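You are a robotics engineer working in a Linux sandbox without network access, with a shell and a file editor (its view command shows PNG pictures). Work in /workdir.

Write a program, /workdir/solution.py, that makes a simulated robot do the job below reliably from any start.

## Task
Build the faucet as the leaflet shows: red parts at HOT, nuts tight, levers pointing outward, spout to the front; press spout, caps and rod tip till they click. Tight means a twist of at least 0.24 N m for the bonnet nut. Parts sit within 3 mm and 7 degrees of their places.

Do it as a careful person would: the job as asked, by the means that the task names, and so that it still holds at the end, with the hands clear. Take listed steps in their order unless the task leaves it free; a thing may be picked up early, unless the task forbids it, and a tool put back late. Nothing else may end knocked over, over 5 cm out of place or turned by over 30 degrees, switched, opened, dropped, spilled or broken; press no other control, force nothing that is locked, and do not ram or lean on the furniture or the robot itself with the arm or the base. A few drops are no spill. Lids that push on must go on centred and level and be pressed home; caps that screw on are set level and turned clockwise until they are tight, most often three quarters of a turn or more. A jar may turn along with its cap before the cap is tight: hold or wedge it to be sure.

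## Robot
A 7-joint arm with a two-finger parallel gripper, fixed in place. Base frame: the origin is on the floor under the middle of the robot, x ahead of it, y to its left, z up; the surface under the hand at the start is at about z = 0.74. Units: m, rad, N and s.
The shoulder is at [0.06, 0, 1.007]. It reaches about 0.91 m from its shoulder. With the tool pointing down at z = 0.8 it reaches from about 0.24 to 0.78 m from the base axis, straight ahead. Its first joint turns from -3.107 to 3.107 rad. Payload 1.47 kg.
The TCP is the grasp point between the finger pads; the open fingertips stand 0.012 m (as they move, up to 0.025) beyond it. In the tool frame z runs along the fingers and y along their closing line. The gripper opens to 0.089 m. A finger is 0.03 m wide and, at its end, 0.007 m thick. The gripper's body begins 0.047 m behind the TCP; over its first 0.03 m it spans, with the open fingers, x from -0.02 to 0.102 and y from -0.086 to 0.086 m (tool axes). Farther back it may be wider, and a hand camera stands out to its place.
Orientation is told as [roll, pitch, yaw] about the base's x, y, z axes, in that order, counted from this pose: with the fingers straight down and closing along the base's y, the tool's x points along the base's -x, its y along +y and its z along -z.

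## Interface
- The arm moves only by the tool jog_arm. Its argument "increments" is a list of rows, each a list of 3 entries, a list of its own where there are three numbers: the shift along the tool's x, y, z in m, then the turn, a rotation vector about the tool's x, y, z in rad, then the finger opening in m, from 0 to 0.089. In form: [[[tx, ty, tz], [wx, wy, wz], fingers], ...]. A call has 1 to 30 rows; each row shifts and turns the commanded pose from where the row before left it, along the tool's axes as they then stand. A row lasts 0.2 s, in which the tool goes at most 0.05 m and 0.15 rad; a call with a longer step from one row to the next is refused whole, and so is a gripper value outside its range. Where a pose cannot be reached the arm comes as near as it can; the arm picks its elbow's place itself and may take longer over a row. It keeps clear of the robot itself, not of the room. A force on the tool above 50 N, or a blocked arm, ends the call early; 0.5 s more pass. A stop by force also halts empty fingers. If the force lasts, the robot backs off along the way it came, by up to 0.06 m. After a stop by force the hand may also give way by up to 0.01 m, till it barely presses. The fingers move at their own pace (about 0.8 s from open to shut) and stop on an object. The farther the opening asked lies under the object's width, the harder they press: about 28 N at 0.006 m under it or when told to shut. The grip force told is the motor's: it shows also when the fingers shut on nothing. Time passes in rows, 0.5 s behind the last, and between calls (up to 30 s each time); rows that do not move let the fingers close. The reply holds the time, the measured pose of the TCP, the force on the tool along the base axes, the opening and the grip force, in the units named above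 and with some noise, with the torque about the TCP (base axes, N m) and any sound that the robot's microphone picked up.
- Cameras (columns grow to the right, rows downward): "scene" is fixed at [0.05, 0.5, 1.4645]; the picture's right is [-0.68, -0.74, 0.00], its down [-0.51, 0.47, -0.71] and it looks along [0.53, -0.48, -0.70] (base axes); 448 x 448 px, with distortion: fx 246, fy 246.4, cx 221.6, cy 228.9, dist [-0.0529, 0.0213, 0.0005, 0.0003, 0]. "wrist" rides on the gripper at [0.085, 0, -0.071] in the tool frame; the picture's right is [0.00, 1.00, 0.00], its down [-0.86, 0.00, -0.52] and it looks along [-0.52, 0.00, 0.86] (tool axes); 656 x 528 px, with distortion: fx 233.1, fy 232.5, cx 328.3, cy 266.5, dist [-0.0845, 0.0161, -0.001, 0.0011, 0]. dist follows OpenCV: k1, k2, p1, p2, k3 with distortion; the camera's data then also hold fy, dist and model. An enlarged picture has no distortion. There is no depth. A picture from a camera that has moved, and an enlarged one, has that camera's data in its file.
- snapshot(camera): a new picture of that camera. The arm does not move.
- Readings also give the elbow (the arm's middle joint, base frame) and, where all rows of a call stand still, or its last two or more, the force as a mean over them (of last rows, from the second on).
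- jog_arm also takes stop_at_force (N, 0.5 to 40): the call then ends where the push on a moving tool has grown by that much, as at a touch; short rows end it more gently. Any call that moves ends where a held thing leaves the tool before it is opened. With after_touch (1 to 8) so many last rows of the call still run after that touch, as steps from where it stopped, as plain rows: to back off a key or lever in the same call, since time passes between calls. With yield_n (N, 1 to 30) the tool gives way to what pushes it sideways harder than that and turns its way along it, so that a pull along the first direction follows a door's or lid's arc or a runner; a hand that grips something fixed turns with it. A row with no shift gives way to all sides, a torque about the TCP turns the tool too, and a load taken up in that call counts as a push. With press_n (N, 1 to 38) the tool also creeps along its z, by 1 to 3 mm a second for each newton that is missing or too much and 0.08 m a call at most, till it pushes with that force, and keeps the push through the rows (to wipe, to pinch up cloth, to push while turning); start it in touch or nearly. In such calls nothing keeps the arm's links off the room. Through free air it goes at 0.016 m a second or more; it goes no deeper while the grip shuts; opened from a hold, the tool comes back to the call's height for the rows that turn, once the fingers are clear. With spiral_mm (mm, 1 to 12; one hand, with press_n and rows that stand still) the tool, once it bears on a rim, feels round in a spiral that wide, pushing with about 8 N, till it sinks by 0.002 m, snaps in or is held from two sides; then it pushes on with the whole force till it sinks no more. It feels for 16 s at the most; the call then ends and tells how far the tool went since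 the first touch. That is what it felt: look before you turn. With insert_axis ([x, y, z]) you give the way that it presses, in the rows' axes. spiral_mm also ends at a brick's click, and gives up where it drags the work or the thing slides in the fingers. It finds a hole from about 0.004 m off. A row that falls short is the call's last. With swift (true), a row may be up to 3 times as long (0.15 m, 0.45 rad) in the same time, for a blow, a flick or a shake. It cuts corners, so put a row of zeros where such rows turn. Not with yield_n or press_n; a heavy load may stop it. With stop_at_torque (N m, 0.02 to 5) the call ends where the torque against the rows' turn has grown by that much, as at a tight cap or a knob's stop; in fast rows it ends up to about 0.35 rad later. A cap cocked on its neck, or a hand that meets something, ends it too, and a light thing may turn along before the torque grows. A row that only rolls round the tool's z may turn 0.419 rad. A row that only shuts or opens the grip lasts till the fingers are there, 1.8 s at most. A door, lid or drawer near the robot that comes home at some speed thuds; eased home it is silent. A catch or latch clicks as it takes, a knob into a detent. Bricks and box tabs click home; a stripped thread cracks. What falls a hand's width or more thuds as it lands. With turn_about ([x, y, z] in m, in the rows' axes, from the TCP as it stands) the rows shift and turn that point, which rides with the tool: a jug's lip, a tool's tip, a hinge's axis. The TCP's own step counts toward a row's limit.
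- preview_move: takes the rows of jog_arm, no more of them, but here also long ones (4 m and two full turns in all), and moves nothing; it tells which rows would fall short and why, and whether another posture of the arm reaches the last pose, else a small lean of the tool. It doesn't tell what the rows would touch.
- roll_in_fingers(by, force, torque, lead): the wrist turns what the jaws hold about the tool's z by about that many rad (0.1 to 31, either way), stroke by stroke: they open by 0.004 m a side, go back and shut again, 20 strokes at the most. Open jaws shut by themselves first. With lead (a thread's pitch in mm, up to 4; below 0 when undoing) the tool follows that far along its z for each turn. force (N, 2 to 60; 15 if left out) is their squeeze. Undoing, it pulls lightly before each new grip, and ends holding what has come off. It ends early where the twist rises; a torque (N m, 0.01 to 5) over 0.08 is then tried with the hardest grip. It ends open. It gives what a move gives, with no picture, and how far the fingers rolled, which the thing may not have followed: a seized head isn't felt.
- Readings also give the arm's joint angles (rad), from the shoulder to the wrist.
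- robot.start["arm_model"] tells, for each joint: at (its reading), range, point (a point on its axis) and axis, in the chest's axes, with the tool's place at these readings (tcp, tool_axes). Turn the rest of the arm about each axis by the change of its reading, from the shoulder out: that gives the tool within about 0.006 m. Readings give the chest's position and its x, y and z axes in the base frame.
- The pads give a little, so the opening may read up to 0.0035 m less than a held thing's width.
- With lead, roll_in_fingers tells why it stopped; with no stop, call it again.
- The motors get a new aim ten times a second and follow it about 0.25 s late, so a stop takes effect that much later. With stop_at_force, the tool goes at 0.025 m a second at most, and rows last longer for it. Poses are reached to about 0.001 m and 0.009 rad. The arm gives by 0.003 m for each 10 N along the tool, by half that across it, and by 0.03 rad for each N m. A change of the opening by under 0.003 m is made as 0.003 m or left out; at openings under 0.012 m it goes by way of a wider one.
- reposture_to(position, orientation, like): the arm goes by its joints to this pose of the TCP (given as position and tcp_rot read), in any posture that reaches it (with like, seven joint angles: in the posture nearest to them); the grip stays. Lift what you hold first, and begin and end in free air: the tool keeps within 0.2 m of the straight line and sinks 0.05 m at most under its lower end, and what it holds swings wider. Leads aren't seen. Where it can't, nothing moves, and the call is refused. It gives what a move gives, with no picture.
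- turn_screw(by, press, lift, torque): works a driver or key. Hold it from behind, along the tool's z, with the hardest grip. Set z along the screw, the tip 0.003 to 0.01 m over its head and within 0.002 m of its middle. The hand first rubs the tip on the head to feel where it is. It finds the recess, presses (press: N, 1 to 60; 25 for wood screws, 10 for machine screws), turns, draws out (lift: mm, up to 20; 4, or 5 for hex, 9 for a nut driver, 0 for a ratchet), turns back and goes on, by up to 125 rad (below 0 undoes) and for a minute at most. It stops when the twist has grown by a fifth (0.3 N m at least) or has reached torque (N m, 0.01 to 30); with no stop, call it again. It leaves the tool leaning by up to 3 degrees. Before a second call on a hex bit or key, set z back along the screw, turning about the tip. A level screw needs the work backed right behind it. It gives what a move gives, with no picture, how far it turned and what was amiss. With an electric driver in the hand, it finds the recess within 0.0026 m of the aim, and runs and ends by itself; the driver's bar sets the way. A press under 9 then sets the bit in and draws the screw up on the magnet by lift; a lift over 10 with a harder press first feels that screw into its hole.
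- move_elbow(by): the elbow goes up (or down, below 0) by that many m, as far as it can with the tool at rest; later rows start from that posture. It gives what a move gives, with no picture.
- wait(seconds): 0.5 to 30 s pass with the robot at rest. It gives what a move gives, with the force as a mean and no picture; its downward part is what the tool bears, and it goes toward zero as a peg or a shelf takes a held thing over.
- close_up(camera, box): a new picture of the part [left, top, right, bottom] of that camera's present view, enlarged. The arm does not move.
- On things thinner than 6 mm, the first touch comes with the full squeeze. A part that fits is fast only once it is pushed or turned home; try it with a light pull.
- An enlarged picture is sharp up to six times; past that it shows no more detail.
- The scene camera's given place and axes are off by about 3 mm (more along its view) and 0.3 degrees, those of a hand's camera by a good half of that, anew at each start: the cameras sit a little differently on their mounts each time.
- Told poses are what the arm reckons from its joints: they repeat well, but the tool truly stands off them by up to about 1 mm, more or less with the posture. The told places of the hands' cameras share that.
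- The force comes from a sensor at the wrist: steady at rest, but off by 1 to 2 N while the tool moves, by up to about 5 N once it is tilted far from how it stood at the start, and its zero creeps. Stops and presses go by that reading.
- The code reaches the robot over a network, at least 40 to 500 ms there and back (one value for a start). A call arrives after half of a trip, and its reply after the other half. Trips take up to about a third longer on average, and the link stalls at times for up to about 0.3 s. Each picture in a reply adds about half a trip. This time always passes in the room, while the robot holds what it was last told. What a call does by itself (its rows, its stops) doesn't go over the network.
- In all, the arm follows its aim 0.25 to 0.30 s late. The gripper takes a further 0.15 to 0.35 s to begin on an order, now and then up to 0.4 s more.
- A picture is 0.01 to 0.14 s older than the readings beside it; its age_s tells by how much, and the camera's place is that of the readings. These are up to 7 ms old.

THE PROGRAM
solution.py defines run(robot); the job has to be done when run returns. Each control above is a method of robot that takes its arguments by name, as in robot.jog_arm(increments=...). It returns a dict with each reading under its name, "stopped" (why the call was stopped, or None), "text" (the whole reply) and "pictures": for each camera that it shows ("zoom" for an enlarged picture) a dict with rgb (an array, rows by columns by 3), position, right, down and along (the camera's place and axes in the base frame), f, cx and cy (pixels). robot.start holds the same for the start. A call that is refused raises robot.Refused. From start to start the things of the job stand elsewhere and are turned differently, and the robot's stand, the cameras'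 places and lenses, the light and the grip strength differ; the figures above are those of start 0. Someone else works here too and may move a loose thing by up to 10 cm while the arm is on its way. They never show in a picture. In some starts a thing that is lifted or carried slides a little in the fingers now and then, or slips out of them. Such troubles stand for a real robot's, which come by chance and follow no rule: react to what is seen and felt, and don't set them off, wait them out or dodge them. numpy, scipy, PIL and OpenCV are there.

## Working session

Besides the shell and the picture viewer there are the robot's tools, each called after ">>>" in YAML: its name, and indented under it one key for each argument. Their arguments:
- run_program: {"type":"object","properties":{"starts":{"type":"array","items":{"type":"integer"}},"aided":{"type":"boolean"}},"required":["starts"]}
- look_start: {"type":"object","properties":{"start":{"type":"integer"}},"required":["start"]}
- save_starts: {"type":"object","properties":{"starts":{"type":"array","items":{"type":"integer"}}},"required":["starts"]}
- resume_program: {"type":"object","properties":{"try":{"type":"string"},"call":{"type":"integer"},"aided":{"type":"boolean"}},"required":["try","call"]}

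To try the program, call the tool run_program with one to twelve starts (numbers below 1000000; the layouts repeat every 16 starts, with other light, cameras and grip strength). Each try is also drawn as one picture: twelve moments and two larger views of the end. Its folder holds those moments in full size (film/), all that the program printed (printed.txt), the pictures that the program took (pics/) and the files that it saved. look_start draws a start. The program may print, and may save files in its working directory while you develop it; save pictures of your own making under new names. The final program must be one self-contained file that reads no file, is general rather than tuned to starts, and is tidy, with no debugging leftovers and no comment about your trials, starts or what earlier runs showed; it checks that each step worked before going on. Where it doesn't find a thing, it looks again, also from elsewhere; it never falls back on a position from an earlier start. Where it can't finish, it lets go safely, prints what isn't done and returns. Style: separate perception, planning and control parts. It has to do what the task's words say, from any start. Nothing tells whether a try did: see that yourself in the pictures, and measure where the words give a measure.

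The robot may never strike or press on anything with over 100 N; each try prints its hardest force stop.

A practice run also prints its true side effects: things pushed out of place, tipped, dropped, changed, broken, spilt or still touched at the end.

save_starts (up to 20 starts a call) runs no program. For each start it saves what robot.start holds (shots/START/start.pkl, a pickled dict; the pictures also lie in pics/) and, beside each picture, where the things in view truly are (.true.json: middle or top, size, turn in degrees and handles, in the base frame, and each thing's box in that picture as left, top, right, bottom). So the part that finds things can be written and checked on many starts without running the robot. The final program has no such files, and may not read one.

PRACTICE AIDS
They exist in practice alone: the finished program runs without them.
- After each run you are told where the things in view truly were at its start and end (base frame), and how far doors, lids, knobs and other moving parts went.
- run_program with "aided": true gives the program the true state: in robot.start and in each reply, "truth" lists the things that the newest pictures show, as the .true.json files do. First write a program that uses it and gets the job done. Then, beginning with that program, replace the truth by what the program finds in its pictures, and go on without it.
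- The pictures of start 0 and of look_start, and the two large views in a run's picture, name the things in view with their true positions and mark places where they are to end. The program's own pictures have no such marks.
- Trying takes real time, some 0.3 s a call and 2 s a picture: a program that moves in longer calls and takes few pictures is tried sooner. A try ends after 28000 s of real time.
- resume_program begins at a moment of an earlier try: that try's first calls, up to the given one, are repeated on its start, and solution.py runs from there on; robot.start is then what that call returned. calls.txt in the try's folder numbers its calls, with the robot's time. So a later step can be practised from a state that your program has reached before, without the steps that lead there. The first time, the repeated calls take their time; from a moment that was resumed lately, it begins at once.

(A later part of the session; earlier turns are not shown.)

```bash
cd /workdir && ls -la . src dev && wc -l src/* && cat src/a_geometry.py src/a_models.py
```

```text
.:
total 76
drwxr-xr-x  8 agent agent  4096 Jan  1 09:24 .
drwxr-xr-x 22 root  root   4096 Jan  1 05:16 ..
drwxr-xr-x  2 agent agent  4096 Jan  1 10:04 dev
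drwxr-xr-x  2 agent agent  4096 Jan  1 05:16 pics
drwxr-xr-x 30 agent agent  4096 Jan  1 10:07 runs
drwxr-xr-x 18 agent agent  4096 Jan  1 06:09 shots
-rw-r--r--  1 agent agent 42887 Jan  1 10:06 solution.py
drwxr-xr-x  2 agent agent  4096 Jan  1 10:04 src
drwxr-xr-x  3 agent agent  4096 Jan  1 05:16 start0

dev:
total 84
drwxr-xr-x 2 agent agent 4096 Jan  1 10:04 .
drwxr-xr-x 8 agent agent 4096 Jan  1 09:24 ..
-rw-r--r-- 1 agent agent 2940 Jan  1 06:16 base.py
-rw-r--r-- 1 agent agent  743 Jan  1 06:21 cal1.py
-rw-r--r-- 1 agent agent 1401 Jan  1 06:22 cal2.py
-rw-r--r-- 1 agent agent 1775 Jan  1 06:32 cal3.py
-rw-r--r-- 1 agent agent 7749 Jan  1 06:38 exp1.py
-rw-r--r-- 1 agent agent 3196 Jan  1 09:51 exp2.py
-rw-r--r-- 1 agent agent 4252 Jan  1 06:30 fit2.py
-rw-r--r-- 1 agent agent 2472 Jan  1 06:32 fit3.py
-rw-r--r-- 1 agent agent 3667 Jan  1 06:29 fitdims.py
-rw-r--r-- 1 agent agent 1588 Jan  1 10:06 lib.py
-rw-r--r-- 1 agent agent 2785 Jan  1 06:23 meas.py
-rw-r--r-- 1 agent agent  113 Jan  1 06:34 mk.sh
-rw-r--r-- 1 agent agent  148 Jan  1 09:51 mk2.sh
-rw-r--r-- 1 agent agent   65 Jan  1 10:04 mk3.sh
-rw-r--r-- 1 agent agent  625 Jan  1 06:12 mont.py
-rw-r--r-- 1 agent agent 1194 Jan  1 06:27 ortho.py
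-rw-r--r-- 1 agent agent 2038 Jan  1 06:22 prof.py

src:
total 64
drwxr-xr-x 2 agent agent 4096 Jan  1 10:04 .
drwxr-xr-x 8 agent agent 4096 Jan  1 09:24 ..
-rw-r--r-- 1 agent agent 7033 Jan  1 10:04 a_geometry.py
-rw-r--r-- 1 agent agent 3369 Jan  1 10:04 a_models.py
-rw-r--r-- 1 agent agent 9632 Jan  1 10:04 b_vision.py
-rw-r--r-- 1 agent agent 6303 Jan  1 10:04 c_perception.py
-rw-r--r-- 1 agent agent 6164 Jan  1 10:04 d_planning.py
-rw-r--r-- 1 agent agent 5079 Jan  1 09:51 e_control.py
-rw-r--r-- 1 agent agent 4705 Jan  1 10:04 f_job.py
  177 src/a_geometry.py
   51 src/a_models.py
  180 src/b_vision.py
  138 src/c_perception.py
  120 src/d_planning.py
  107 src/e_control.py
   90 src/f_job.py
  863 total
"""Assembles a three-hole faucet in the order of its leaflet.

The file has five parts: geometry and part models, perception, planning, control, and the job itself.
"""
import itertools
from dataclasses import dataclass
from functools import cached_property

import cv2
import numpy as np
from scipy.optimize import least_squares
from scipy.spatial.transform import Rotation

# ======================================================================================================
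# Geometry and part models
# ======================================================================================================

MM = 1e-3
DEG = np.pi / 180
X, Y, Z = np.eye(3)


def unit(v):
    return v / (np.linalg.norm(v, axis=-1, keepdims=True) + 1e-12)


def wrap(angle, period=2 * np.pi):
    return (angle + period / 2) % period - period / 2


def turn(rotation_vector):
    return Rotation.from_rotvec(rotation_vector).as_matrix()


def turn_vector(matrix):
    return Rotation.from_matrix(matrix).as_rotvec()


def swing(a, b):
    """Rotation vector of the shortest turn from direction a to direction b."""
    axis = np.cross(a, b)
    if np.linalg.norm(axis) < 1e-9:
        axis = np.cross(a, X if abs(a[0]) < 0.9 else Y) * 1e-9
    return unit(axis / np.linalg.norm(axis)) * np.arctan2(np.linalg.norm(axis), np.dot(a, b))


class Pose:
    """A rigid transform."""

    def __init__(self, t=(0, 0, 0), R=None):
        self.t = np.array(t, float)
        self.R = np.eye(3) if R is None else np.array(R, float)

    def __matmul__(self, other):
        return Pose(self(other.t), self.R @ other.R)

    def __call__(self, points):
        return np.asarray(points) @ self.R.T + self.t

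    def inverse(self):
        return Pose(-self.R.T @ self.t, self.R.T)

    def shifted(self, by):
        return Pose(self.t + by, self.R)

    def turned(self, rotation_vector, about=None):
        about, R = self.t if about is None else about, turn(rotation_vector)
        return Pose(about + R @ (self.t - about), R @ self.R)

    @property
    def axis(self):
        return self.R[:, 2]

    @property
    def tilt(self):
        return np.arccos(np.clip(self.R[2, 2], -1, 1))

    @property
    def yaw(self):
        level = turn(swing(self.axis, Z)) @ self.R
        return np.arctan2(level[1, 0], level[0, 0])


def upright(t, yaw=0.0):
    return Pose(t, turn(Z * yaw))


def lathe(profile, sides=40):
    """Rings of a solid of revolution; the (radius, height) profile in mm has the solid on its left."""
    r, z = np.array(profile, float).T[:, :, None] * MM
    a = (np.arange(sides) + 0.5) * 2 * np.pi / sides
    return np.stack([r * np.cos(a), r * np.sin(a), z + 0 * a], -1)


def square(profile):
    """Like lathe, for a square section; the profile gives half widths."""
    return lathe([(w * np.sqrt(2), z) for w, z in profile], 4)


def box(x, y, z):
    """Rings of a box with the given extents in mm."""
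    low, high = np.array([x, y, z], float).T * MM
    return (low + high) / 2 + square([(0, -1), (1, -1), (1, 1), (0, 1)]) / MM * (high - low) / 2


def tube(path, sides=32):
    """Rings of a tube with a closed far end, along a path of (x, z, radius) in mm."""
    steps = unit(np.diff(np.array(path, float)[:, :2], axis=0))
    headings = np.arctan2(*np.vstack([steps[:1], steps[1:] + steps[:-1], steps[-1:]]).T)
    rings = [Pose([x * MM, 0, z * MM], turn(Y * heading))(lathe([(r, 0)], sides)[0])
             for (x, z, r), heading in zip(path, headings)]
    return np.array([*rings, np.tile(rings[-1].mean(0), (sides, 1))])


class Mesh:
    """A quad mesh joined from stacks of rings; folds sharper than `sharp` show as lines in a picture."""

    def __init__(self, *stacks, sharp=30 * DEG):
        self.stacks = stacks
        vertices, quads, edges, sides = [], [], [], []
        for rings in stacks:
            corner = sum(map(len, vertices)) + np.arange(rings[..., 0].size).reshape(rings.shape[:2])
            face = sum(map(len, quads)) + np.arange(corner[1:].size).reshape(corner[1:].shape)
            after = np.roll(corner, -1, 1)
            vertices.append(rings.reshape(-1, 3))
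            quads.append(np.stack([corner[:-1], after[:-1], after[1:], corner[1:]], -1).reshape(-1, 4))
            edges += [np.stack([corner[1:-1], after[1:-1]], -1), np.stack([corner[:-1], corner[1:]], -1)]
            sides += [np.stack([face[:-1], face[1:]], -1), np.stack([np.roll(face, 1, 1), face], -1)]
            if np.allclose(rings[0], rings[-1]):
                edges.append(np.stack([corner[0], after[0]], -1))
                sides.append(np.stack([face[-1], face[0]], -1))
        self.vertices = np.vstack(vertices)
        self.quads = q = self.vertices[np.vstack(quads)]
        self.edges = self.vertices[np.vstack([e.reshape(-1, 2) for e in edges])]
        self.sides = np.vstack([s.reshape(-1, 2) for s in sides])
        self.normals = unit(np.cross(q[:, 2] - q[:, 0], q[:, 3] - q[:, 1]) / MM ** 2)
        self.sharp = self.normals[self.sides].prod(1).sum(-1) < np.cos(sharp)
        low, high = self.vertices.min(0), self.vertices.max(0)
        self.centre = (low + high) / 2
        self.radius = np.linalg.norm(self.vertices - self.centre, axis=1).max()

    def faces_toward(self, eye):
        return ((eye - self.quads.mean(1)) * self.normals).sum(-1) > 0

    def hides(self, eye, points):
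        """Which points lie behind this mesh as seen from the eye."""
        front = self.faces_toward(eye)
        corners, normals, rays = self.quads[front] - eye, self.normals[front], points - eye
        walls = np.cross(corners, np.roll(corners, -1, 1))
        behind = rays @ normals.T < (corners[:, 0] * normals).sum(-1) - 0.15 * MM
        for k in range(4):
            behind &= rays @ walls[:, k].T <= 0
        return behind.any(1)

    def outline(self, eye, count):
        """Points on the folds and contours that the eye sees, and the lines' directions there."""
        front = self.faces_toward(eye)[self.sides]
        edges = self.edges[front.any(1) & (self.sharp | ~front.all(1))]
        steps = edges[:, 1] - edges[:, 0]
        lengths = np.linalg.norm(np.cross(steps, unit(edges[:, 0] - eye)), axis=1) + 1e-12
        ends = np.cumsum(lengths)
        marks = (np.arange(count) + 0.5) * ends[-1] / count
        k = np.searchsorted(ends, marks)
        points = edges[k, 1] - steps[k] * ((ends[k] - marks) / lengths[k])[:, None]
        seen = ~self.hides(eye, points)
        return points[seen], unit(steps[k])[seen]

    @cached_property
    def surface(self):
        """Points spread over the surface."""
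        points, spacing = [], 3 * MM
        for a, b, c, d in self.quads:
            u, v = (np.linspace(0, 1, 2 + int(np.linalg.norm(side) / spacing))[:, None] for side in (c - d, d - a))
            near, far = a + u * (b - a), d + u * (c - d)
            points.append((near + v[:, None] * (far - near)).reshape(-1, 3))
        points = np.vstack(points)
        return points[np.unique(np.round(points / spacing), axis=0, return_index=True)[1]]


# Parts stand on z = 0 with their axis along z; a lever's handle and the spout's nose point along x.
RING = Mesh(lathe([(20, 0), (25.5, 0), (25.5, 10), (19.9, 10), (19.2, 9.3), (19.2, 0.7), (20, 0)]))
CARTRIDGE = Mesh(lathe([(0, 0), (8.8, 0), (8.8, 26), (5.9, 26), (5.9, 51), (5.1, 51.8), (0, 51.8)], 32),
                 square([(3.7, 51.8), (3.7, 67.4), (0, 67.4)]),
                 lathe([(2, 67.4), (2, 72), (1.1, 73), (0, 73)], 16),
                 box((-12.7, 12.7), (-3.3, 3.3), (17.8, 21.8)))
NUT = Mesh(lathe([(15, 0), (17.85, 0), (17.85, 17.7), (7.3, 17.7), (6.6, 16.9), (6.6, 14), (15, 14), (15, 0)]))
BELL = Mesh(lathe([(19.5, 0), (22.5, 0), (22.5, 22), (21.6, 28), (13.8, 40.2), (11, 45), (6.7, 45), (6.7, 38),
                   (19.5, 22), (19.5, 0)]), sharp=50 * DEG)
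LEVER = Mesh(lathe([(6.2, 0), (11, 0), (11, 16), (6.2, 16)]), square([(6.3, 16), (4.2, 16), (4.2, 0), (6.3, 0)]),
             Pose([0, 0, 7.8 * MM], turn(Y * np.pi / 2))(
                 lathe([(4.2, 10), (6.4, 50.6), (6.4, 58), (3.9, 62), (0, 62)], 24)), sharp=60 * DEG)
CAP = Mesh(lathe([(0, 0), (9, 0), (9, 10.2), (5.4, 12), (0, 13)]), sharp=40 * DEG)
ROD = Mesh(lathe([(0, 0), (4, 0), (4, 84), (2, 84), (2, 88.4), (1.3, 89.3), (0, 89.3)], 24))
TIP = Mesh(lathe([(0, 0), (8, 0), (8, 13.1), (4.8, 15), (0, 16)]), sharp=40 * DEG)
SPOUT = Mesh(lathe([(0, 30), (9.5, 30), (9.5, 1.3), (10.7, 0), (22.4, 0), (22.4, 5), (15.8, 14.1), (14.7, 28),
                    (13.9, 51.8)]),
             tube([(0, 51.8, 13.8), (3.9, 69.9, 13.8), (16.7, 82.4, 13.2), (32.9, 91.8, 12), (50.6, 92.9, 11.7),
                   (72.8, 87, 11.4), (87.7, 67.9, 11)]), sharp=60 * DEG)

# The deck's frame lies on the mat under the spout's stub, with x to the rear.
SLAB = Mesh(box((-52, 52), (-145, 145), (0, 20)))
FLANGE = [(0, 20), (18.5, 20), (18.5, 22.7), (17.3, 24)]
VALVE = Mesh(lathe(FLANGE + [(14, 24), (14, 46), (10.5, 46), (9.5, 44.9), (9.5, 24), (0, 24)]))
STUB = Mesh(lathe(FLANGE + [(9, 24), (9, 54.5), (7.5, 56), (0, 56)]))
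GUIDE = Mesh(lathe([(0, 20), (8, 20), (8, 42), (5.6, 42), (4.6, 40.8), (4.6, 24), (0, 24)]))
FITTINGS = {"left": (VALVE, Pose([0, 101.6 * MM, 0])), "right": (VALVE, Pose([0, -101.6 * MM, 0])),
            "stub": (STUB, Pose()), "guide": (GUIDE, Pose([37 * MM, 0, 0]))}
DECK = Mesh(*SLAB.stacks, *(pose(rings) for mesh, pose in FITTINGS.values() for rings in mesh.stacks))
SLAB_TOP = 20 * MM
TABLE_HEIGHT = 0.74
MAT_THICKNESS = 9 * MM

WIDEST = 0.089


def fingertips(opening):
    """How far the fingertips stand beyond the TCP: the fingers swing on links 55 mm long."""
    return np.sqrt(0.055 ** 2 - (opening / 2 - 0.009) ** 2) - 0.030


def hand_boxes(opening):
    """The hand as boxes (x, y and z extents in mm) in the tool frame; fingers first."""
    gap, tip = opening / 2 / MM, fingertips(opening) / MM
    finger = [((-15, 15), (gap, gap + 7), (tip - 18, tip)), ((-15, 15), (gap, gap + 14), (tip - 40, tip - 16)),
              ((-15, 15), (gap + 3, gap + 27), (tip - 56, tip - 32)), ((-15, 15), (gap, gap + 42), (-85, tip - 52))]
    return np.array(finger + [(x, (-y[1], -y[0]), z) for x, y, z in finger] + [
        ((-21, 21), (-55, 55), (-80, -47)), ((-38, 38), (-58, 58), (-160, -80)), ((-62, -20), (-22, 22), (-140, -85)),
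        ((66, 102), (-16, 16), (-92, -47)), ((20, 80), (-10, 10), (-135, -75)), ((-50, 50), (-50, 50), (-290, -160))])
```

```bash
cd /workdir && cat src/b_vision.py src/c_perception.py
```

```text
# ======================================================================================================
# Perception: pictures and model fitting
# ======================================================================================================

def told_pose(picture):
    axes = np.transpose([picture["right"], picture["down"], picture["along"]])
    return Pose(picture["position"], Rotation.from_matrix(axes).as_matrix())


class View:
    """An undistorted picture with the pose of its camera and the meshes that may block the sight."""

    def __init__(self, rgb, f, centre, camera, blockers=()):
        self.rgb, self.f, self.centre, self.camera, self.blockers = rgb, f, np.array(centre), camera, list(blockers)
        self.size = np.array(rgb.shape[1::-1])
        tone = cv2.GaussianBlur(np.sqrt(rgb.astype(np.float32) / 255 + 0.02), (0, 0), 1.0)
        self.gradients = [cv2.Sobel(tone, -1, *order, ksize=3) / 8 for order in ((1, 0), (0, 1))]
        grain = np.percentile(np.linalg.norm(self.gradients[0], axis=-1), 25)
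        self.faint = 0.003 + 2 * min(grain, 0.002)

    @classmethod
    def of(cls, picture, camera=None, blockers=()):
        rgb, f, cx, cy = (picture[key] for key in ("rgb", "f", "cx", "cy"))
        if picture.get("dist") is not None:
            lens = [np.array([[f, 0, cx], [0, fy, cy], [0, 0, 1]]) for fy in (picture.get("fy", f), f)]
            rgb = cv2.undistort(rgb, lens[0], np.array(picture["dist"], float), None, lens[1])
        return cls(rgb, f, (cx, cy), camera or told_pose(picture), blockers)

    def coarse(self, point, pixel):
        """The same view with pixels of the given size at a point."""
        factor = max(pixel / self.pixel_size(point), 1)
        rgb = cv2.resize(self.rgb, None, fx=1 / factor, fy=1 / factor, interpolation=cv2.INTER_AREA)
        return View(rgb, self.f / factor, (self.centre + 0.5) / factor - 0.5, self.camera, self.blockers)

    def colours(self, points):
        """The picture's colours at a grid of points; black outside of it."""
        return cv2.remap(self.rgb, self.project(points).astype(np.float32), None, cv2.INTER_LINEAR)

    def project(self, points):
        local = (points - self.camera.t) @ self.camera.R
        return self.centre + self.f * local[..., :2] / np.maximum(local[..., 2:], 1e-3)

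    def on_level(self, pixels, height):
        """Where the rays through the pixels meet a level plane."""
        flat = (np.asarray(pixels, float) - self.centre) / self.f
        rays = np.concatenate([flat, np.ones_like(flat[..., :1])], -1) @ self.camera.R.T
        return self.camera.t + rays * (height - self.camera.t[2]) / np.minimum(rays[..., 2:], -1e-3)

    def pixel_size(self, point):
        return (point - self.camera.t) @ self.camera.axis / self.f

    def shows(self, points, margin=3):
        pixels = self.project(points)
        return ((pixels > margin) & (pixels < self.size - 1 - margin)).all(-1)

    def unblocked(self, points, margin=3):
        free = self.shows(points, margin)
        for mesh, pose in self.blockers:
            back = pose.inverse()
            free[free] = ~mesh.hides(back(self.camera.t), back(points[free]))
        return free

    def outline(self, mesh, pose, count, margin=3):
        """The visible outline: its points in the mesh's frame, their pixels and the normals in the picture."""
        points, directions = mesh.outline(pose.inverse()(self.camera.t), count)
        free = self.unblocked(pose(points), margin)
        points, directions = points[free], directions[free]
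        pixels = self.project(pose(points))
        along = unit(self.project(pose(points + 0.1 * MM * directions)) - pixels)
        return points, pixels, along[:, ::-1] * [-1, 1]

    def edge_strength(self, pixels, normals):
        """How strongly the picture shows an edge across the normals, at pixels of shape (points, samples, 2)."""
        along = normals[:, None, ::-1] * [1, -1]
        gx, gy = (sum(cv2.remap(g, (pixels + k * along).astype(np.float32), None, cv2.INTER_LINEAR)
                      for k in (-2, 0, 2)) / 3 for g in self.gradients)
        nx, ny = normals.T[:, :, None, None]
        return np.maximum(np.linalg.norm(gx * nx + gy * ny, axis=-1) - np.linalg.norm(gy * nx - gx * ny, axis=-1), 0)

    def edges_near(self, pixels, normals, reach):
        """Offsets along the normals, and weights, of the three clearest edges within reach of each pixel."""
        offsets = np.arange(-reach - 1, reach + 1.5)
        g = self.edge_strength(pixels[:, None] + offsets[:, None] * normals[:, None], normals)
        before, here, after = g[:, :-2], g[:, 1:-1], g[:, 2:]
        peaks = here * ((here >= before) & (here > after) & (here > self.faint / 2))
        exact = offsets[1:-1] + np.clip((before - after) / 2 / np.minimum(before - 2 * here + after, -1e-9), -1, 1)
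        best = np.argsort(-peaks, axis=1)[:, :3]
        peaks = np.take_along_axis(peaks, best, 1)
        return np.take_along_axis(exact, best, 1), peaks / (peaks + self.faint)

    @cached_property
    def evidence(self):
        """For each of twelve directions, how clearly an edge with that normal passes near each pixel."""
        (gx, gy), layers = self.gradients, []
        for angle in np.arange(12) * np.pi / 12:
            c, s = np.float32([np.cos(angle), np.sin(angle)])
            edge = np.linalg.norm(gx * c + gy * s, axis=-1) - 1.5 * np.linalg.norm(gy * c - gx * s, axis=-1)
            edge = np.maximum(edge - self.faint / 2, 0)
            edge = cv2.GaussianBlur(edge / (edge + 2 * self.faint), (0, 0), 0.8)
            layers.append(edge - 0.6 * cv2.blur(edge, (17, 17)))
        return np.pad(np.array(layers)[:, 1:-1, 1:-1], ((0, 0), (1, 1), (1, 1)))

    def match(self, mesh, pose, shifts, count=90):
        """How well the outline lies on edges, for each of the shifts of the pose."""
        points, _, normals = self.outline(mesh, pose, count, margin=-self.size.max())
        if len(points) < count / 4:
            return np.zeros(len(shifts))
        layers = np.round(np.arctan2(normals[:, 1], normals[:, 0]) * 12 / np.pi).astype(int) % 12
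        pixels = np.clip(np.round(self.project(pose(points) + shifts[:, None])).astype(int), 0, self.size - 1)
        return self.evidence[layers, pixels[..., 1], pixels[..., 0]].mean(1)


def disc(radius, step):
    """Level shifts that fill a disc."""
    steps = np.arange(-int(radius / step), int(radius / step) + 1) * step
    shifts = np.array([(x, y, 0) for x in steps for y in steps])
    return shifts[np.linalg.norm(shifts, axis=1) <= radius]


def search(views, mesh, poses, shifts):
    """Slides each pose over the shifts. Returns each one's best place with its score, the best first."""
    found = []
    for pose in poses:
        scores = np.mean([view.match(mesh, pose, shifts) for view in views], 0)
        found.append((scores.max(), pose.shifted(shifts[scores.argmax()])))
    return sorted(found, key=lambda item: -item[0])


@dataclass
class Trace:
    """Outline points of a model paired with the edges found beside them in one view."""
    view: View
    points: np.ndarray
    pixels: np.ndarray
    normals: np.ndarray
    offsets: np.ndarray
    weights: np.ndarray

    def misses(self, pixels, tolerance):
        """Distance in pixels from each point to its likeliest edge, and the weight that pair deserves."""
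        gaps = ((pixels - self.pixels) * self.normals).sum(-1)[:, None] - self.offsets
        weights = self.weights * np.exp(-0.5 * (gaps / tolerance) ** 2)
        rows, best = np.arange(len(gaps)), weights.argmax(1)
        return gaps[rows, best], weights[rows, best]


def trace(view, mesh, pose, reach, count=500):
    points, pixels, normals = view.outline(mesh, pose, count)
    if len(points) < 10:
        return None
    return Trace(view, points, pixels, normals, *view.edges_near(pixels, normals, reach))


def refine(views, mesh, pose, spread, frame=np.eye(3), reaches=(10, 5, 3), expected=None):
    """Fits a pose to the edges in the views. `spread` tells how far it may shift along and turn about the
    axes of `frame` from the expected pose. Returns the pose and the share of the outline that was found."""
    expected = expected or pose
    pivot, prior = mesh.centre, np.diag(1 / np.maximum(spread, 1e-7) ** 2)
    traces = []
    for reach in reaches:
        traces = [t for t in (trace(view, mesh, pose, reach) for view in views) if t]
        for tolerance in np.geomspace(reach * 0.7, max(reach * 0.25, 0.8), 5):
            off = np.r_[(pose(pivot) - expected(pivot)) @ frame, turn_vector(pose.R @ expected.R.T) @ frame]
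            normal, pull = prior.copy(), prior @ off
            for t in traces:
                world, camera = pose(t.points), t.view.camera
                pixels = t.view.project(world)
                gaps, weights = t.misses(pixels, tolerance)
                slant = ((pixels - t.view.centre) * t.normals).sum(-1)
                push = np.c_[t.view.f * t.normals, -slant] @ camera.R.T / ((world - camera.t) @ camera.axis)[:, None]
                jacobian = np.c_[push @ frame, np.cross(world - pose(pivot), push) @ frame]
                weights = weights * 0.25 / tolerance ** 2
                normal += jacobian.T @ (jacobian * weights[:, None])
                pull += jacobian.T @ (gaps * weights)
            step = -np.linalg.solve(normal, pull)
            pose = pose.turned(frame @ step[3:], pose(pivot)).shifted(frame @ step[:3])
    found = [t.misses(t.view.project(pose(t.points)), 1.5)[1] for t in traces]
    return pose, float(np.concatenate(found).mean()) if found else 0.0


# ======================================================================================================
# Perception: the mat, the deck and the loose parts
# ======================================================================================================

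def grid(frame, xs, ys):
    """Points on a frame's level plane, with x running down the rows."""
    x, y = np.meshgrid(xs, ys, indexing="ij")
    return frame(np.stack([x, y, 0 * x], -1))


def tints(rgb):
    """The log ratios of red and of blue to green, and the brightness."""
    r, g, b = np.moveaxis(np.log(rgb.astype(np.float32) + 6), -1, 0)
    return np.stack([r - g, b - g, rgb.max(-1) / 255], -1)


def largest_blob(mask):
    count, labels, stats, _ = cv2.connectedComponentsWithStats(mask.astype(np.uint8))
    return labels == 1 + stats[1:, cv2.CC_STAT_AREA].argmax() if count > 1 else mask > 0


def opened(mask, size):
    return cv2.morphologyEx(mask.astype(np.uint8), cv2.MORPH_OPEN, np.ones((size, size))) > 0


def rectangle_around(points):
    """The frame and half sizes of the tightest level rectangle; its x runs across it, away from the robot."""
    centre, sizes, angle = cv2.minAreaRect(points[:, :2].astype(np.float32))
    yaw = angle * DEG + np.pi / 2 * (sizes[0] > sizes[1])
    yaw = azimuth(centre) + wrap(yaw - azimuth(centre), np.pi)
    return upright([*centre, points[0, 2]], yaw), np.sort(sizes) / 2


@dataclass
class Mat:
    """The teal mat: its frame, its half sizes, and its tints as the camera shows them."""
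    frame: Pose
    half: np.ndarray
    tint: np.ndarray

    def covers(self, points, margin=0.0):
        return (abs(self.frame.inverse()(points)[..., :2]) < self.half + margin).all(-1)

    def shown_by(self, rgb):
        red, blue, light = np.moveaxis(tints(rgb) - [*self.tint[:2], 0], -1, 0)
        return (abs(red) < 0.07) & (abs(blue) < 0.12) & (light > 0.15)


def find_mat(view, height):
    """The mat is the greenest large area in the picture. Returns None if there is none."""
    cell = 0.003
    points = grid(Pose([0, 0, height]), np.arange(-0.6, 1.2, cell), np.arange(-1.1, 1.1, cell))
    rgb = cv2.medianBlur(view.colours(points), 5)
    lit = tints(rgb)[rgb.max(-1) > 55]
    greenest = lit[np.argsort(lit[:, 0])[:int(0.15 / cell ** 2)]]
    mat = Mat(Pose(), np.zeros(2), np.median(greenest, 0))
    area = largest_blob(opened(mat.shown_by(rgb), 7))
    if area.sum() * cell ** 2 < 0.1:
        return None
    return Mat(*rectangle_around(points[area]), np.median(tints(rgb[area]), 0))


def find_slab(view, mat):
    """The deck's rough pose: it is the one big thing on the mat. Returns None if there is none of its size."""
    points = grid(mat.frame.shifted(Z * 20 * MM), *(np.arange(0.02 - h, h - 0.02, 0.002) for h in mat.half))
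    other = ~opened(mat.shown_by(cv2.medianBlur(view.colours(points), 3)), 5) & view.shows(points)
    other = largest_blob(opened(other, 35))
    if other.any():
        frame, size = rectangle_around(points[other])
        if np.allclose(size, SLAB.vertices.max(0)[:2], atol=0.025):
            return frame.shifted(-Z * 20 * MM)
    return None


def fit_deck(view, rough):
    """Refines the deck's rough pose in a picture of all of it."""
    poses = [rough.turned(Z * angle) for angle in np.arange(-6, 6.1, 1.5) * DEG]
    pose = search([view.coarse(rough.t, 1.2 * MM)], DECK, poses, disc(0.035, 2 * MM))[0][1]
    return refine([view], DECK, pose, [0.01, 0.01, 0, 0, 0, 0.03], reaches=(8, 5, 3))


def red_side(view, deck):
    """Which valve the red label stands at, and which the blue. Returns None if the labels do not show."""
    redness = []
    for side in (1, -1):
        red, blue, _ = np.moveaxis(tints(view.colours(grid(
            deck.shifted(Z * SLAB_TOP), np.arange(-50, 50) * MM, side * np.arange(50, 140) * MM))), -1, 0)
        redness.append(opened((red > 0.6) & (blue > -0.25), 2).sum() - opened((red < -0.2) & (blue > 0.3), 2).sum())
    if redness[0] * redness[1] >= 0:
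        return None
    return ("left", "right") if redness[0] > 0 else ("right", "left")


def calibrate(sightings, mount, deck, deck_height):
    """Finds the camera's true mount and the deck's pose from sightings of the fittings: each holds the hand's
    pose, a point in the deck's frame and that point as the camera saw it. Also returns the typical miss."""
    def unpack(p):
        return mount @ Pose(p[:3], turn(p[3:6])), deck.shifted(p[6:9]).turned(Z * p[9])

    def misses(p):
        camera, frame = unpack(p)
        found = np.array([(hand @ camera).inverse()(frame(point)) for hand, point, _ in sightings])
        seen = np.array([seen for _, _, seen in sightings])
        return (found - seen * found[:, 2:] / seen[:, 2:])[:, :2].ravel()

    def residuals(p):
        return np.r_[misses(p) / (0.3 * MM), p[:3] / (2 * MM), p[3:6] / 0.005,
                     (deck.t[2] + p[8] - deck_height) / (0.3 * MM)]

    best = least_squares(residuals, np.zeros(10), loss="soft_l1", x_scale=MM).x
    return *unpack(best), np.median(abs(misses(best)))


class Eye:
    """The hand's camera."""

    def __init__(self, robot, arm):
        self.robot, self.arm = robot, arm
        self.lens = robot.snapshot(camera="wrist")["pictures"]["wrist"]
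        self.mount = arm.pose.inverse() @ told_pose(self.lens)

    def wide(self):
        return View.of(self.robot.snapshot(camera="wrist")["pictures"]["wrist"], self.arm.pose @ self.mount)

    def look(self, point, radius, blockers=()):
        """An enlarged picture of a ball around a point."""
        camera, lens = self.arm.pose @ self.mount, self.lens
        local = camera.inverse()(point)
        slope = local[:2] / local[2]
        bent = slope * np.polyval([lens["dist"][1], lens["dist"][0], 1], slope @ slope)
        size = np.array(lens["rgb"].shape[1::-1])
        half = size / size[1] * np.clip(radius * lens["f"] / local[2], size[1] / 12, size[1] / 2 - 1)
        middle = np.clip(lens["f"] * bent + [lens["cx"], lens["cy"]], half, size - 1 - half)
        reply = self.robot.close_up(camera="wrist", box=[int(v) for v in (*(middle - half), *(middle + half))])
        hand = Mesh(*(box(*extents) for extents in hand_boxes(self.arm.width)[:9]))
        return View.of(reply["pictures"]["zoom"], camera, [(hand, self.arm.pose), *blockers])
```

```bash
cd /workdir && cat src/d_planning.py src/e_control.py src/f_job.py
```

```text
# ======================================================================================================
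# Planning
# ======================================================================================================

SHOULDER = np.array([0.06, 0, 1.007])
DOWNWARD = np.diag([-1.0, 1, -1])


def azimuth(point):
    return np.arctan2(point[1], point[0] - SHOULDER[0])


def hand_pose(t, roll=0.0, lean=np.zeros(3)):
    """A tool pose: pointing down with its camera outward, then rolled about the vertical, then leaned."""
    return Pose(t, turn(lean) @ turn(Z * (azimuth(t) + np.pi + roll)) @ DOWNWARD)


def lean_and_roll(hand):
    lean = swing(-Z, hand.axis)
    level = turn(-lean) @ hand.R
    return lean, wrap(np.arctan2(level[1, 0], level[0, 0]) - azimuth(hand.t))


def between(start, goal, roll, step):
    """Poses from start to goal that keep the last joint off its stops, and the roll at their end."""
    lean, (last_lean, last_roll) = lean_and_roll(start)[0], lean_and_roll(goal)
    if abs(wrap(last_roll - roll)) < 0.2:
        last_roll = roll + wrap(last_roll - roll)
    for count in itertools.count(1 + int(np.linalg.norm(goal.t - start.t) / step)):
        poses = [hand_pose(start.t + u * (goal.t - start.t), roll + u * (last_roll - roll),
                           lean + u * (last_lean - lean)) for u in np.linspace(0, 1, count + 1)]
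        if all(np.trace(a.R.T @ b.R) > 1 + 2 * np.cos(0.14) for a, b in zip(poses, poses[1:])):
            return poses[1:], last_roll


def within_reach(hand):
    """The wrist's centre lies on a circle around the tool's axis; the arm has to span the way to it."""
    x, y, z = hand.inverse()(SHOULDER)
    return 0.2 < np.hypot(np.hypot(x, y) - 0.076, z + 0.2467) < 0.635 and abs(lean_and_roll(hand)[1]) < 2.25


def gaps_to_boxes(points, boxes):
    """How far each point stays outside each box."""
    return np.maximum(boxes[:, :, 0] - points[:, None], points[:, None] - boxes[:, :, 1]).max(-1)


class Obstacles:
    """What the hand has to keep clear of: the table, the mat, the deck, the leaflet's board, and things."""

    def __init__(self, mat, deck, things):
        self.things = things
        self.points = np.vstack([np.zeros((1, 3))] + [pose(mesh.surface) for mesh, pose in things])
        self.floor = mat.frame.t[2]
        (depth, length), slab = mat.half, SLAB.vertices.max(0)
        board = mat.frame @ Pose([depth, 0, -MAT_THICKNESS], turn(Y * 0.6))
        self.blocks = [(pose.inverse(), np.array(extents, float)) for pose, extents in (
            (mat.frame, [[(-2, 2), (-2, 2), (-1, -MAT_THICKNESS)], [(-depth, depth), (-length, length), (-1, 0)]]),
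            (deck, [[(-slab[0], slab[0]), (-slab[1], slab[1]), (-1, SLAB_TOP)],
                    [(-slab[0] - 0.012, slab[0] + 0.012), (-0.03, 0.03), (-1, 0.014)],
                    [(-0.03, 0.03), (-slab[1] - 0.012, slab[1] + 0.012), (-1, 0.014)]]),
            (board, [[(0, 0.2), (-0.34, 0.34), (0, 0.33)]]))]

    def clearance(self, hand, opening):
        """The hand's least distance to the blocks and to the things. Its body counts as 5 mm thicker."""
        boxes = hand_boxes(opening) * MM
        boxes[8:] += [-5 * MM, 5 * MM]
        shares = np.array(list(itertools.product((0, 0.5, 1), repeat=3)))
        samples = hand((boxes[:, None, :, 0] + shares * np.diff(boxes)[:, None, :, 0]).reshape(-1, 3))
        near = hand.inverse()(self.points)
        near = near[(abs(near[:, :2]) < 0.12).all(1) & (near[:, 2] < 0.05)]
        return (min(gaps_to_boxes(back(samples), extents).min() for back, extents in self.blocks),
                gaps_to_boxes(near, boxes).min(initial=0.02))

    def top_along(self, start, goal, width):
        """The height of the tallest thing within a strip between two points."""
        way, points = (goal - start)[:2], self.points[:, :2] - start[:2]
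        share = np.clip(points @ way / (way @ way + 1e-9), 0, 1)
        inside = np.linalg.norm(points - share[:, None] * way, axis=1) < width
        return self.points[inside, 2].max(initial=self.floor + 0.045)

    def hide(self, eye, point):
        """Whether a thing stands in the line of sight."""
        sight = unit(eye - point)
        rays = self.points - point
        return bool(((np.linalg.norm(np.cross(rays, sight), axis=1) < 5 * MM) & (rays @ sight > 0.015)).any())


def plan_view(obstacles, mount, opening, point, distance, roll, slant=0.55):
    """A tool pose from which the camera sees a point, as near to the wished one as room and reach allow."""
    outward = np.cross(unit((point - SHOULDER) * [1, 1, 0]), Z)
    options = itertools.product((0, 0.2, 0.4, 0.6, 0.8), (1, 1.25, 1.5), (0, 0.4, -0.4, 0.8, -0.8, 1.3, -1.3))
    fallback = None
    for lean, farther, aside in sorted(options, key=lambda o: 2 * o[0] + 3 * o[1] + abs(o[2])):
        hand = hand_pose(point, roll + aside, outward * lean)
        hand = hand.shifted(hand.R @ (distance * farther * np.array([np.sin(slant), 0, -np.cos(slant)]) - mount.t))
        if within_reach(hand) and min(obstacles.clearance(hand, opening)) > 0.012:
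            if not obstacles.hide(hand(mount.t), point):
                return hand
            fallback = fallback or hand
    return fallback


def plan_way(obstacles, start, goal, opening, load=None):
    """Waypoints that go up, across above everything on the way, and down. `load` holds the points of a held
    part in the tool's frame. Near the end of the arm's reach the way up bends inward."""
    below = np.array([[x, y, fingertips(opening)] for x in (-0.015, 0.015) for y in (-0.05, 0.05)] + [[0.1, 0, -0.047]])
    below = below if load is None else np.vstack([below, load])
    hang = max(-(below @ hand.R.T)[:, 2].min() for hand in (start, goal))
    height = obstacles.top_along(start.t, goal.t, 0.11) + hang + 0.018
    ends = []
    for hand in (start, goal):
        top = hand.shifted(Z * max(height - hand.t[2], 0))
        for _ in range(8):
            if within_reach(hand_pose(top.t, 0, lean_and_roll(top)[0])):
                break
            top = top.shifted(unit((SHOULDER - top.t) * [1, 1, 0]) * 0.01)
        ends.append(top)
    return [*ends, goal]


# ======================================================================================================
# Control
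# ======================================================================================================

class Trouble(Exception):
    """A step did not go as planned."""


class Dropped(Trouble):
    """The part has left the fingers."""


class Arm:
    """Moves the arm and the fingers, and keeps the latest readings."""
    GIVE = 0.6 * MM  # how far the tool yields to a newton

    def __init__(self, robot):
        self.robot, self.opening, self.holding, self.clicks = robot, WIDEST, None, 0
        self.zero = np.zeros(3)
        self.note(robot.start)

    def note(self, reply, aim=None):
        """Takes in a reply. The joints move in small jumps, so a small miss shifts the aim only in part."""
        self.reply, self.width = reply, reply["grip_width"]
        self.pose = Pose(reply["position"], Rotation.from_euler("xyz", reply["tcp_rot"]).as_matrix() @ DOWNWARD)
        self.force = np.array(reply.get("mean force", reply["contact_force"])) - self.zero
        self.clicks += any(word in str(reply.get("heard")) for word in ("snap", "click"))
        if aim is None or reply.get("stopped") or np.linalg.norm(self.pose.t - aim.t) > 1.3 * MM:
            self.aim = self.pose
        else:
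            self.aim = aim.shifted(0.5 * (self.pose.t - aim.t)).turned(0.5 * turn_vector(self.pose.R @ aim.R.T))
        if self.holding and self.width < self.holding / 2:
            self.holding = None
            raise Dropped("the part left the fingers")

    def rows(self, poses):
        return [[(a.R.T @ (b.t - a.t)).tolist(), turn_vector(a.R.T @ b.R).tolist(), float(self.opening)]
                for a, b in zip([self.aim, *poses], poses)]

    def follow(self, poses, **guards):
        """Runs through the poses. Returns False if the move was stopped on the way."""
        for k in range(0, len(poses), 30):
            batch = poses[k:k + 30]
            self.note(self.robot.jog_arm(increments=self.rows(batch), **guards), batch[-1])
            if self.reply["stopped"]:
                return False
        return True

    def path(self, *waypoints, step=0.04):
        poses, here = [], self.aim
        roll = wrap(lean_and_roll(here)[1] + self.reply["joint angles"][6]) - self.reply["joint angles"][6]
        for there in waypoints:
            leg, roll = between(here, there, roll, step)
            poses, here = poses + leg, there
        return poses

    def move(self, *waypoints, step=0.04):
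        """Moves through free air."""
        for _ in range(2):
            if self.follow(self.path(*waypoints, step=step)) and np.linalg.norm(self.pose.t - waypoints[-1].t) < 5 * MM:
                return
            if np.linalg.norm(self.pose.t - waypoints[-1].t) > 0.02:
                break
            waypoints = waypoints[-1:]
        raise Trouble(f"the arm fell short ({self.reply['stopped']})")

    def settle(self, goal, point=np.zeros(3)):
        """Brings a point of the tool's frame precisely to its place, and zeroes the force there."""
        for _ in range(4):
            self.move(goal)
            miss = goal.inverse()(self.pose(point))
            if np.linalg.norm(miss[:2] - point[:2]) < 0.45 * MM and abs(miss[2] - point[2]) < 0.8 * MM:
                break
        self.zero, self.force = self.zero + self.force, np.zeros(3)

    def feel(self, goal, force=4, step=1.5 * MM):
        """Moves gently to the goal. Returns False if the tool touched something on the way."""
        return self.follow(self.path(goal, step=step), stop_at_force=force) and np.linalg.norm(self.force) < force

    def press(self, line, force, until=lambda: False):
        """Pushes straight down with a rising force, keeping the tool on the upright line through a pose.
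        Under load the arm bends outward, which the steps take back. Stops early once `until` holds."""
        outward = unit((line.t - SHOULDER) * [1, 1, 0])
        for _ in range(8 + int(force / 3)):
            load = self.force[2]
            if load > force - 1 or until():
                return
            down = np.clip((force - load) * self.GIVE, 1 * MM, 3.5 * MM if load > 3 else 2 * MM)
            aside = 0.7 * (line.t - self.pose.t + self.force * self.GIVE) * [1, 1, 0]
            aside -= outward * 0.3 * down * (load > 1.5)
            upright_again = 0.7 * turn_vector(line.R @ self.pose.R.T)
            goal = self.aim.shifted(aside - Z * down).turned(upright_again)
            self.follow(self.path(goal, step=2 * MM))

    def ease_off(self):
        """Backs off until the tool bears no load."""
        for _ in range(5):
            if np.linalg.norm(self.force) < 2:
                return
            outward = unit((self.pose.t - SHOULDER) * [1, 1, 0])
            self.follow([self.aim.shifted((self.force + 0.3 * self.force[2] * outward) * self.GIVE * 0.85)])

    def set_fingers(self, opening):
        self.opening, self.holding = float(np.clip(opening, 0, WIDEST)), None
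        self.follow([self.aim] * 2)


# ======================================================================================================
# The job
# ======================================================================================================

class Bench:
    """Knows where everything is, and moves the camera about to find out."""

    def __init__(self, robot):
        self.robot, self.arm = robot, Arm(robot)
        self.eye = Eye(robot, self.arm)
        self.mat = self.deck = self.valves = None
        self.parts = []

    def things(self, but=None):
        fittings = [(mesh, self.deck @ place) for mesh, place in FITTINGS.values()]
        return fittings + [(part.mesh, part.pose) for part in self.parts if part is not but]

    def obstacles(self, but=None):
        return Obstacles(self.mat, self.deck, self.things(but))

    def go(self, goal, load=None, but=None):
        self.arm.move(*plan_way(self.obstacles(but), self.arm.aim, goal, self.arm.opening, load))

    def look(self, point, radius, distance, roll, slant=0.55, but=None):
        hand = plan_view(self.obstacles(but), self.eye.mount, self.arm.opening, point, distance, roll, slant)
        if hand is None:
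            raise Trouble("no place to look from")
        self.go(hand)
        return self.eye.look(point, radius)

    def find_deck(self):
        """Finds the mat and the deck on it, first with the scene's camera, then from above."""
        scene = View.of(self.robot.snapshot(camera="scene")["pictures"]["scene"])
        mat = find_mat(scene, TABLE_HEIGHT + MAT_THICKNESS)
        here = azimuth(mat.frame.t if mat else self.arm.pose.t)
        for heading in here + np.array([0, 0.3, -0.3, 0.7, -0.7, -1.2, -1.7]):
            lookout = hand_pose([SHOULDER[0] + 0.47 * np.cos(heading), 0.47 * np.sin(heading), 1.1])
            self.arm.move(self.arm.aim.shifted(Z * max(1.06 - self.arm.aim.t[2], 0)), lookout)
            view = self.eye.wide()
            self.mat = find_mat(view, TABLE_HEIGHT + MAT_THICKNESS)
            rough = self.mat and find_slab(view, self.mat)
            if rough:
                view = self.eye.look(rough.t, 0.15)
                self.deck, score = fit_deck(view, rough)
                self.valves = red_side(view, self.deck)
                print('deck', self.deck.t, self.deck.yaw, score, self.valves, self.mat.half, self.mat.tint)
                if score > 0.3 and self.valves:
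                    return
        raise Trouble("the deck is not in sight")

    def touch_deck(self):
        """The height of the deck's foot, felt with the shut fingers on its top."""
        arm = self.arm
        arm.opening = 0.0
        spot = self.deck([0, 0.05, SLAB_TOP + fingertips(0)])
        hand = hand_pose(spot + Z * 8 * MM, wrap(self.deck.yaw - azimuth(spot)))
        self.go(hand)
        arm.settle(hand)
        if arm.feel(hand.shifted(-Z * 20 * MM), force=2.5, step=0.8 * MM):
            raise Trouble("the deck is not where it was seen")
        height = arm.pose.t[2] - fingertips(0) - SLAB_TOP
        print('touch', height, arm.force)
        arm.move(hand.shifted(Z * 0.04))
        arm.opening = WIDEST
        return height

    def calibrate(self):
        """Looks at the deck's fittings from all sides to learn how the camera sits on the hand."""
        height, sightings = self.touch_deck(), []
        plan = [("left", 0.16, -1.6, 0.6), ("left", 0.16, 0, 0.6), ("left", 0.16, 1.6, 0.6), ("stub", 0.3, 2.1, 0.3),
                ("stub", 0.16, 0.5, 0.6), ("stub", 0.3, -2.1, 0.5), ("right", 0.16, -1.6, 0.6),
                ("right", 0.16, 0, 0.6), ("right", 0.16, 1.6, 0.6)]
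        for name, distance, roll, slant in plan:
            mesh, place = FITTINGS[name]
            pose = self.deck @ place
            view = self.look(pose(mesh.centre), 0.035, distance, roll, slant, )
            pose = search([view.coarse(pose.t, 0.5 * MM)], mesh, [pose], disc(0.01, 0.7 * MM))[0][1]
            pose, score = refine([view], mesh, pose, [0.003, 0.003, 0.001, 0, 0, 0])
            print(name, round(score, 2), end='; ')
            if score > 0.35:
                sightings.append((self.arm.pose, place(mesh.centre), view.camera.inverse()(pose(mesh.centre))))
        if len(sightings) < 6:
            raise Trouble("the deck's fittings do not show clearly")
        old = self.eye.mount
        self.eye.mount, self.deck, miss = calibrate(sightings, self.eye.mount, self.deck, height)
        self.mat.frame.t[2] = self.deck.t[2]
        print('\ncal', np.round((self.eye.mount.t - old.t) / MM, 2), np.round(turn_vector(old.R.T @ self.eye.mount.R) / MM, 1), self.deck.t.round(4), round(self.deck.yaw / DEG, 2), round(miss / MM, 2))
        self.sightings = sightings
```

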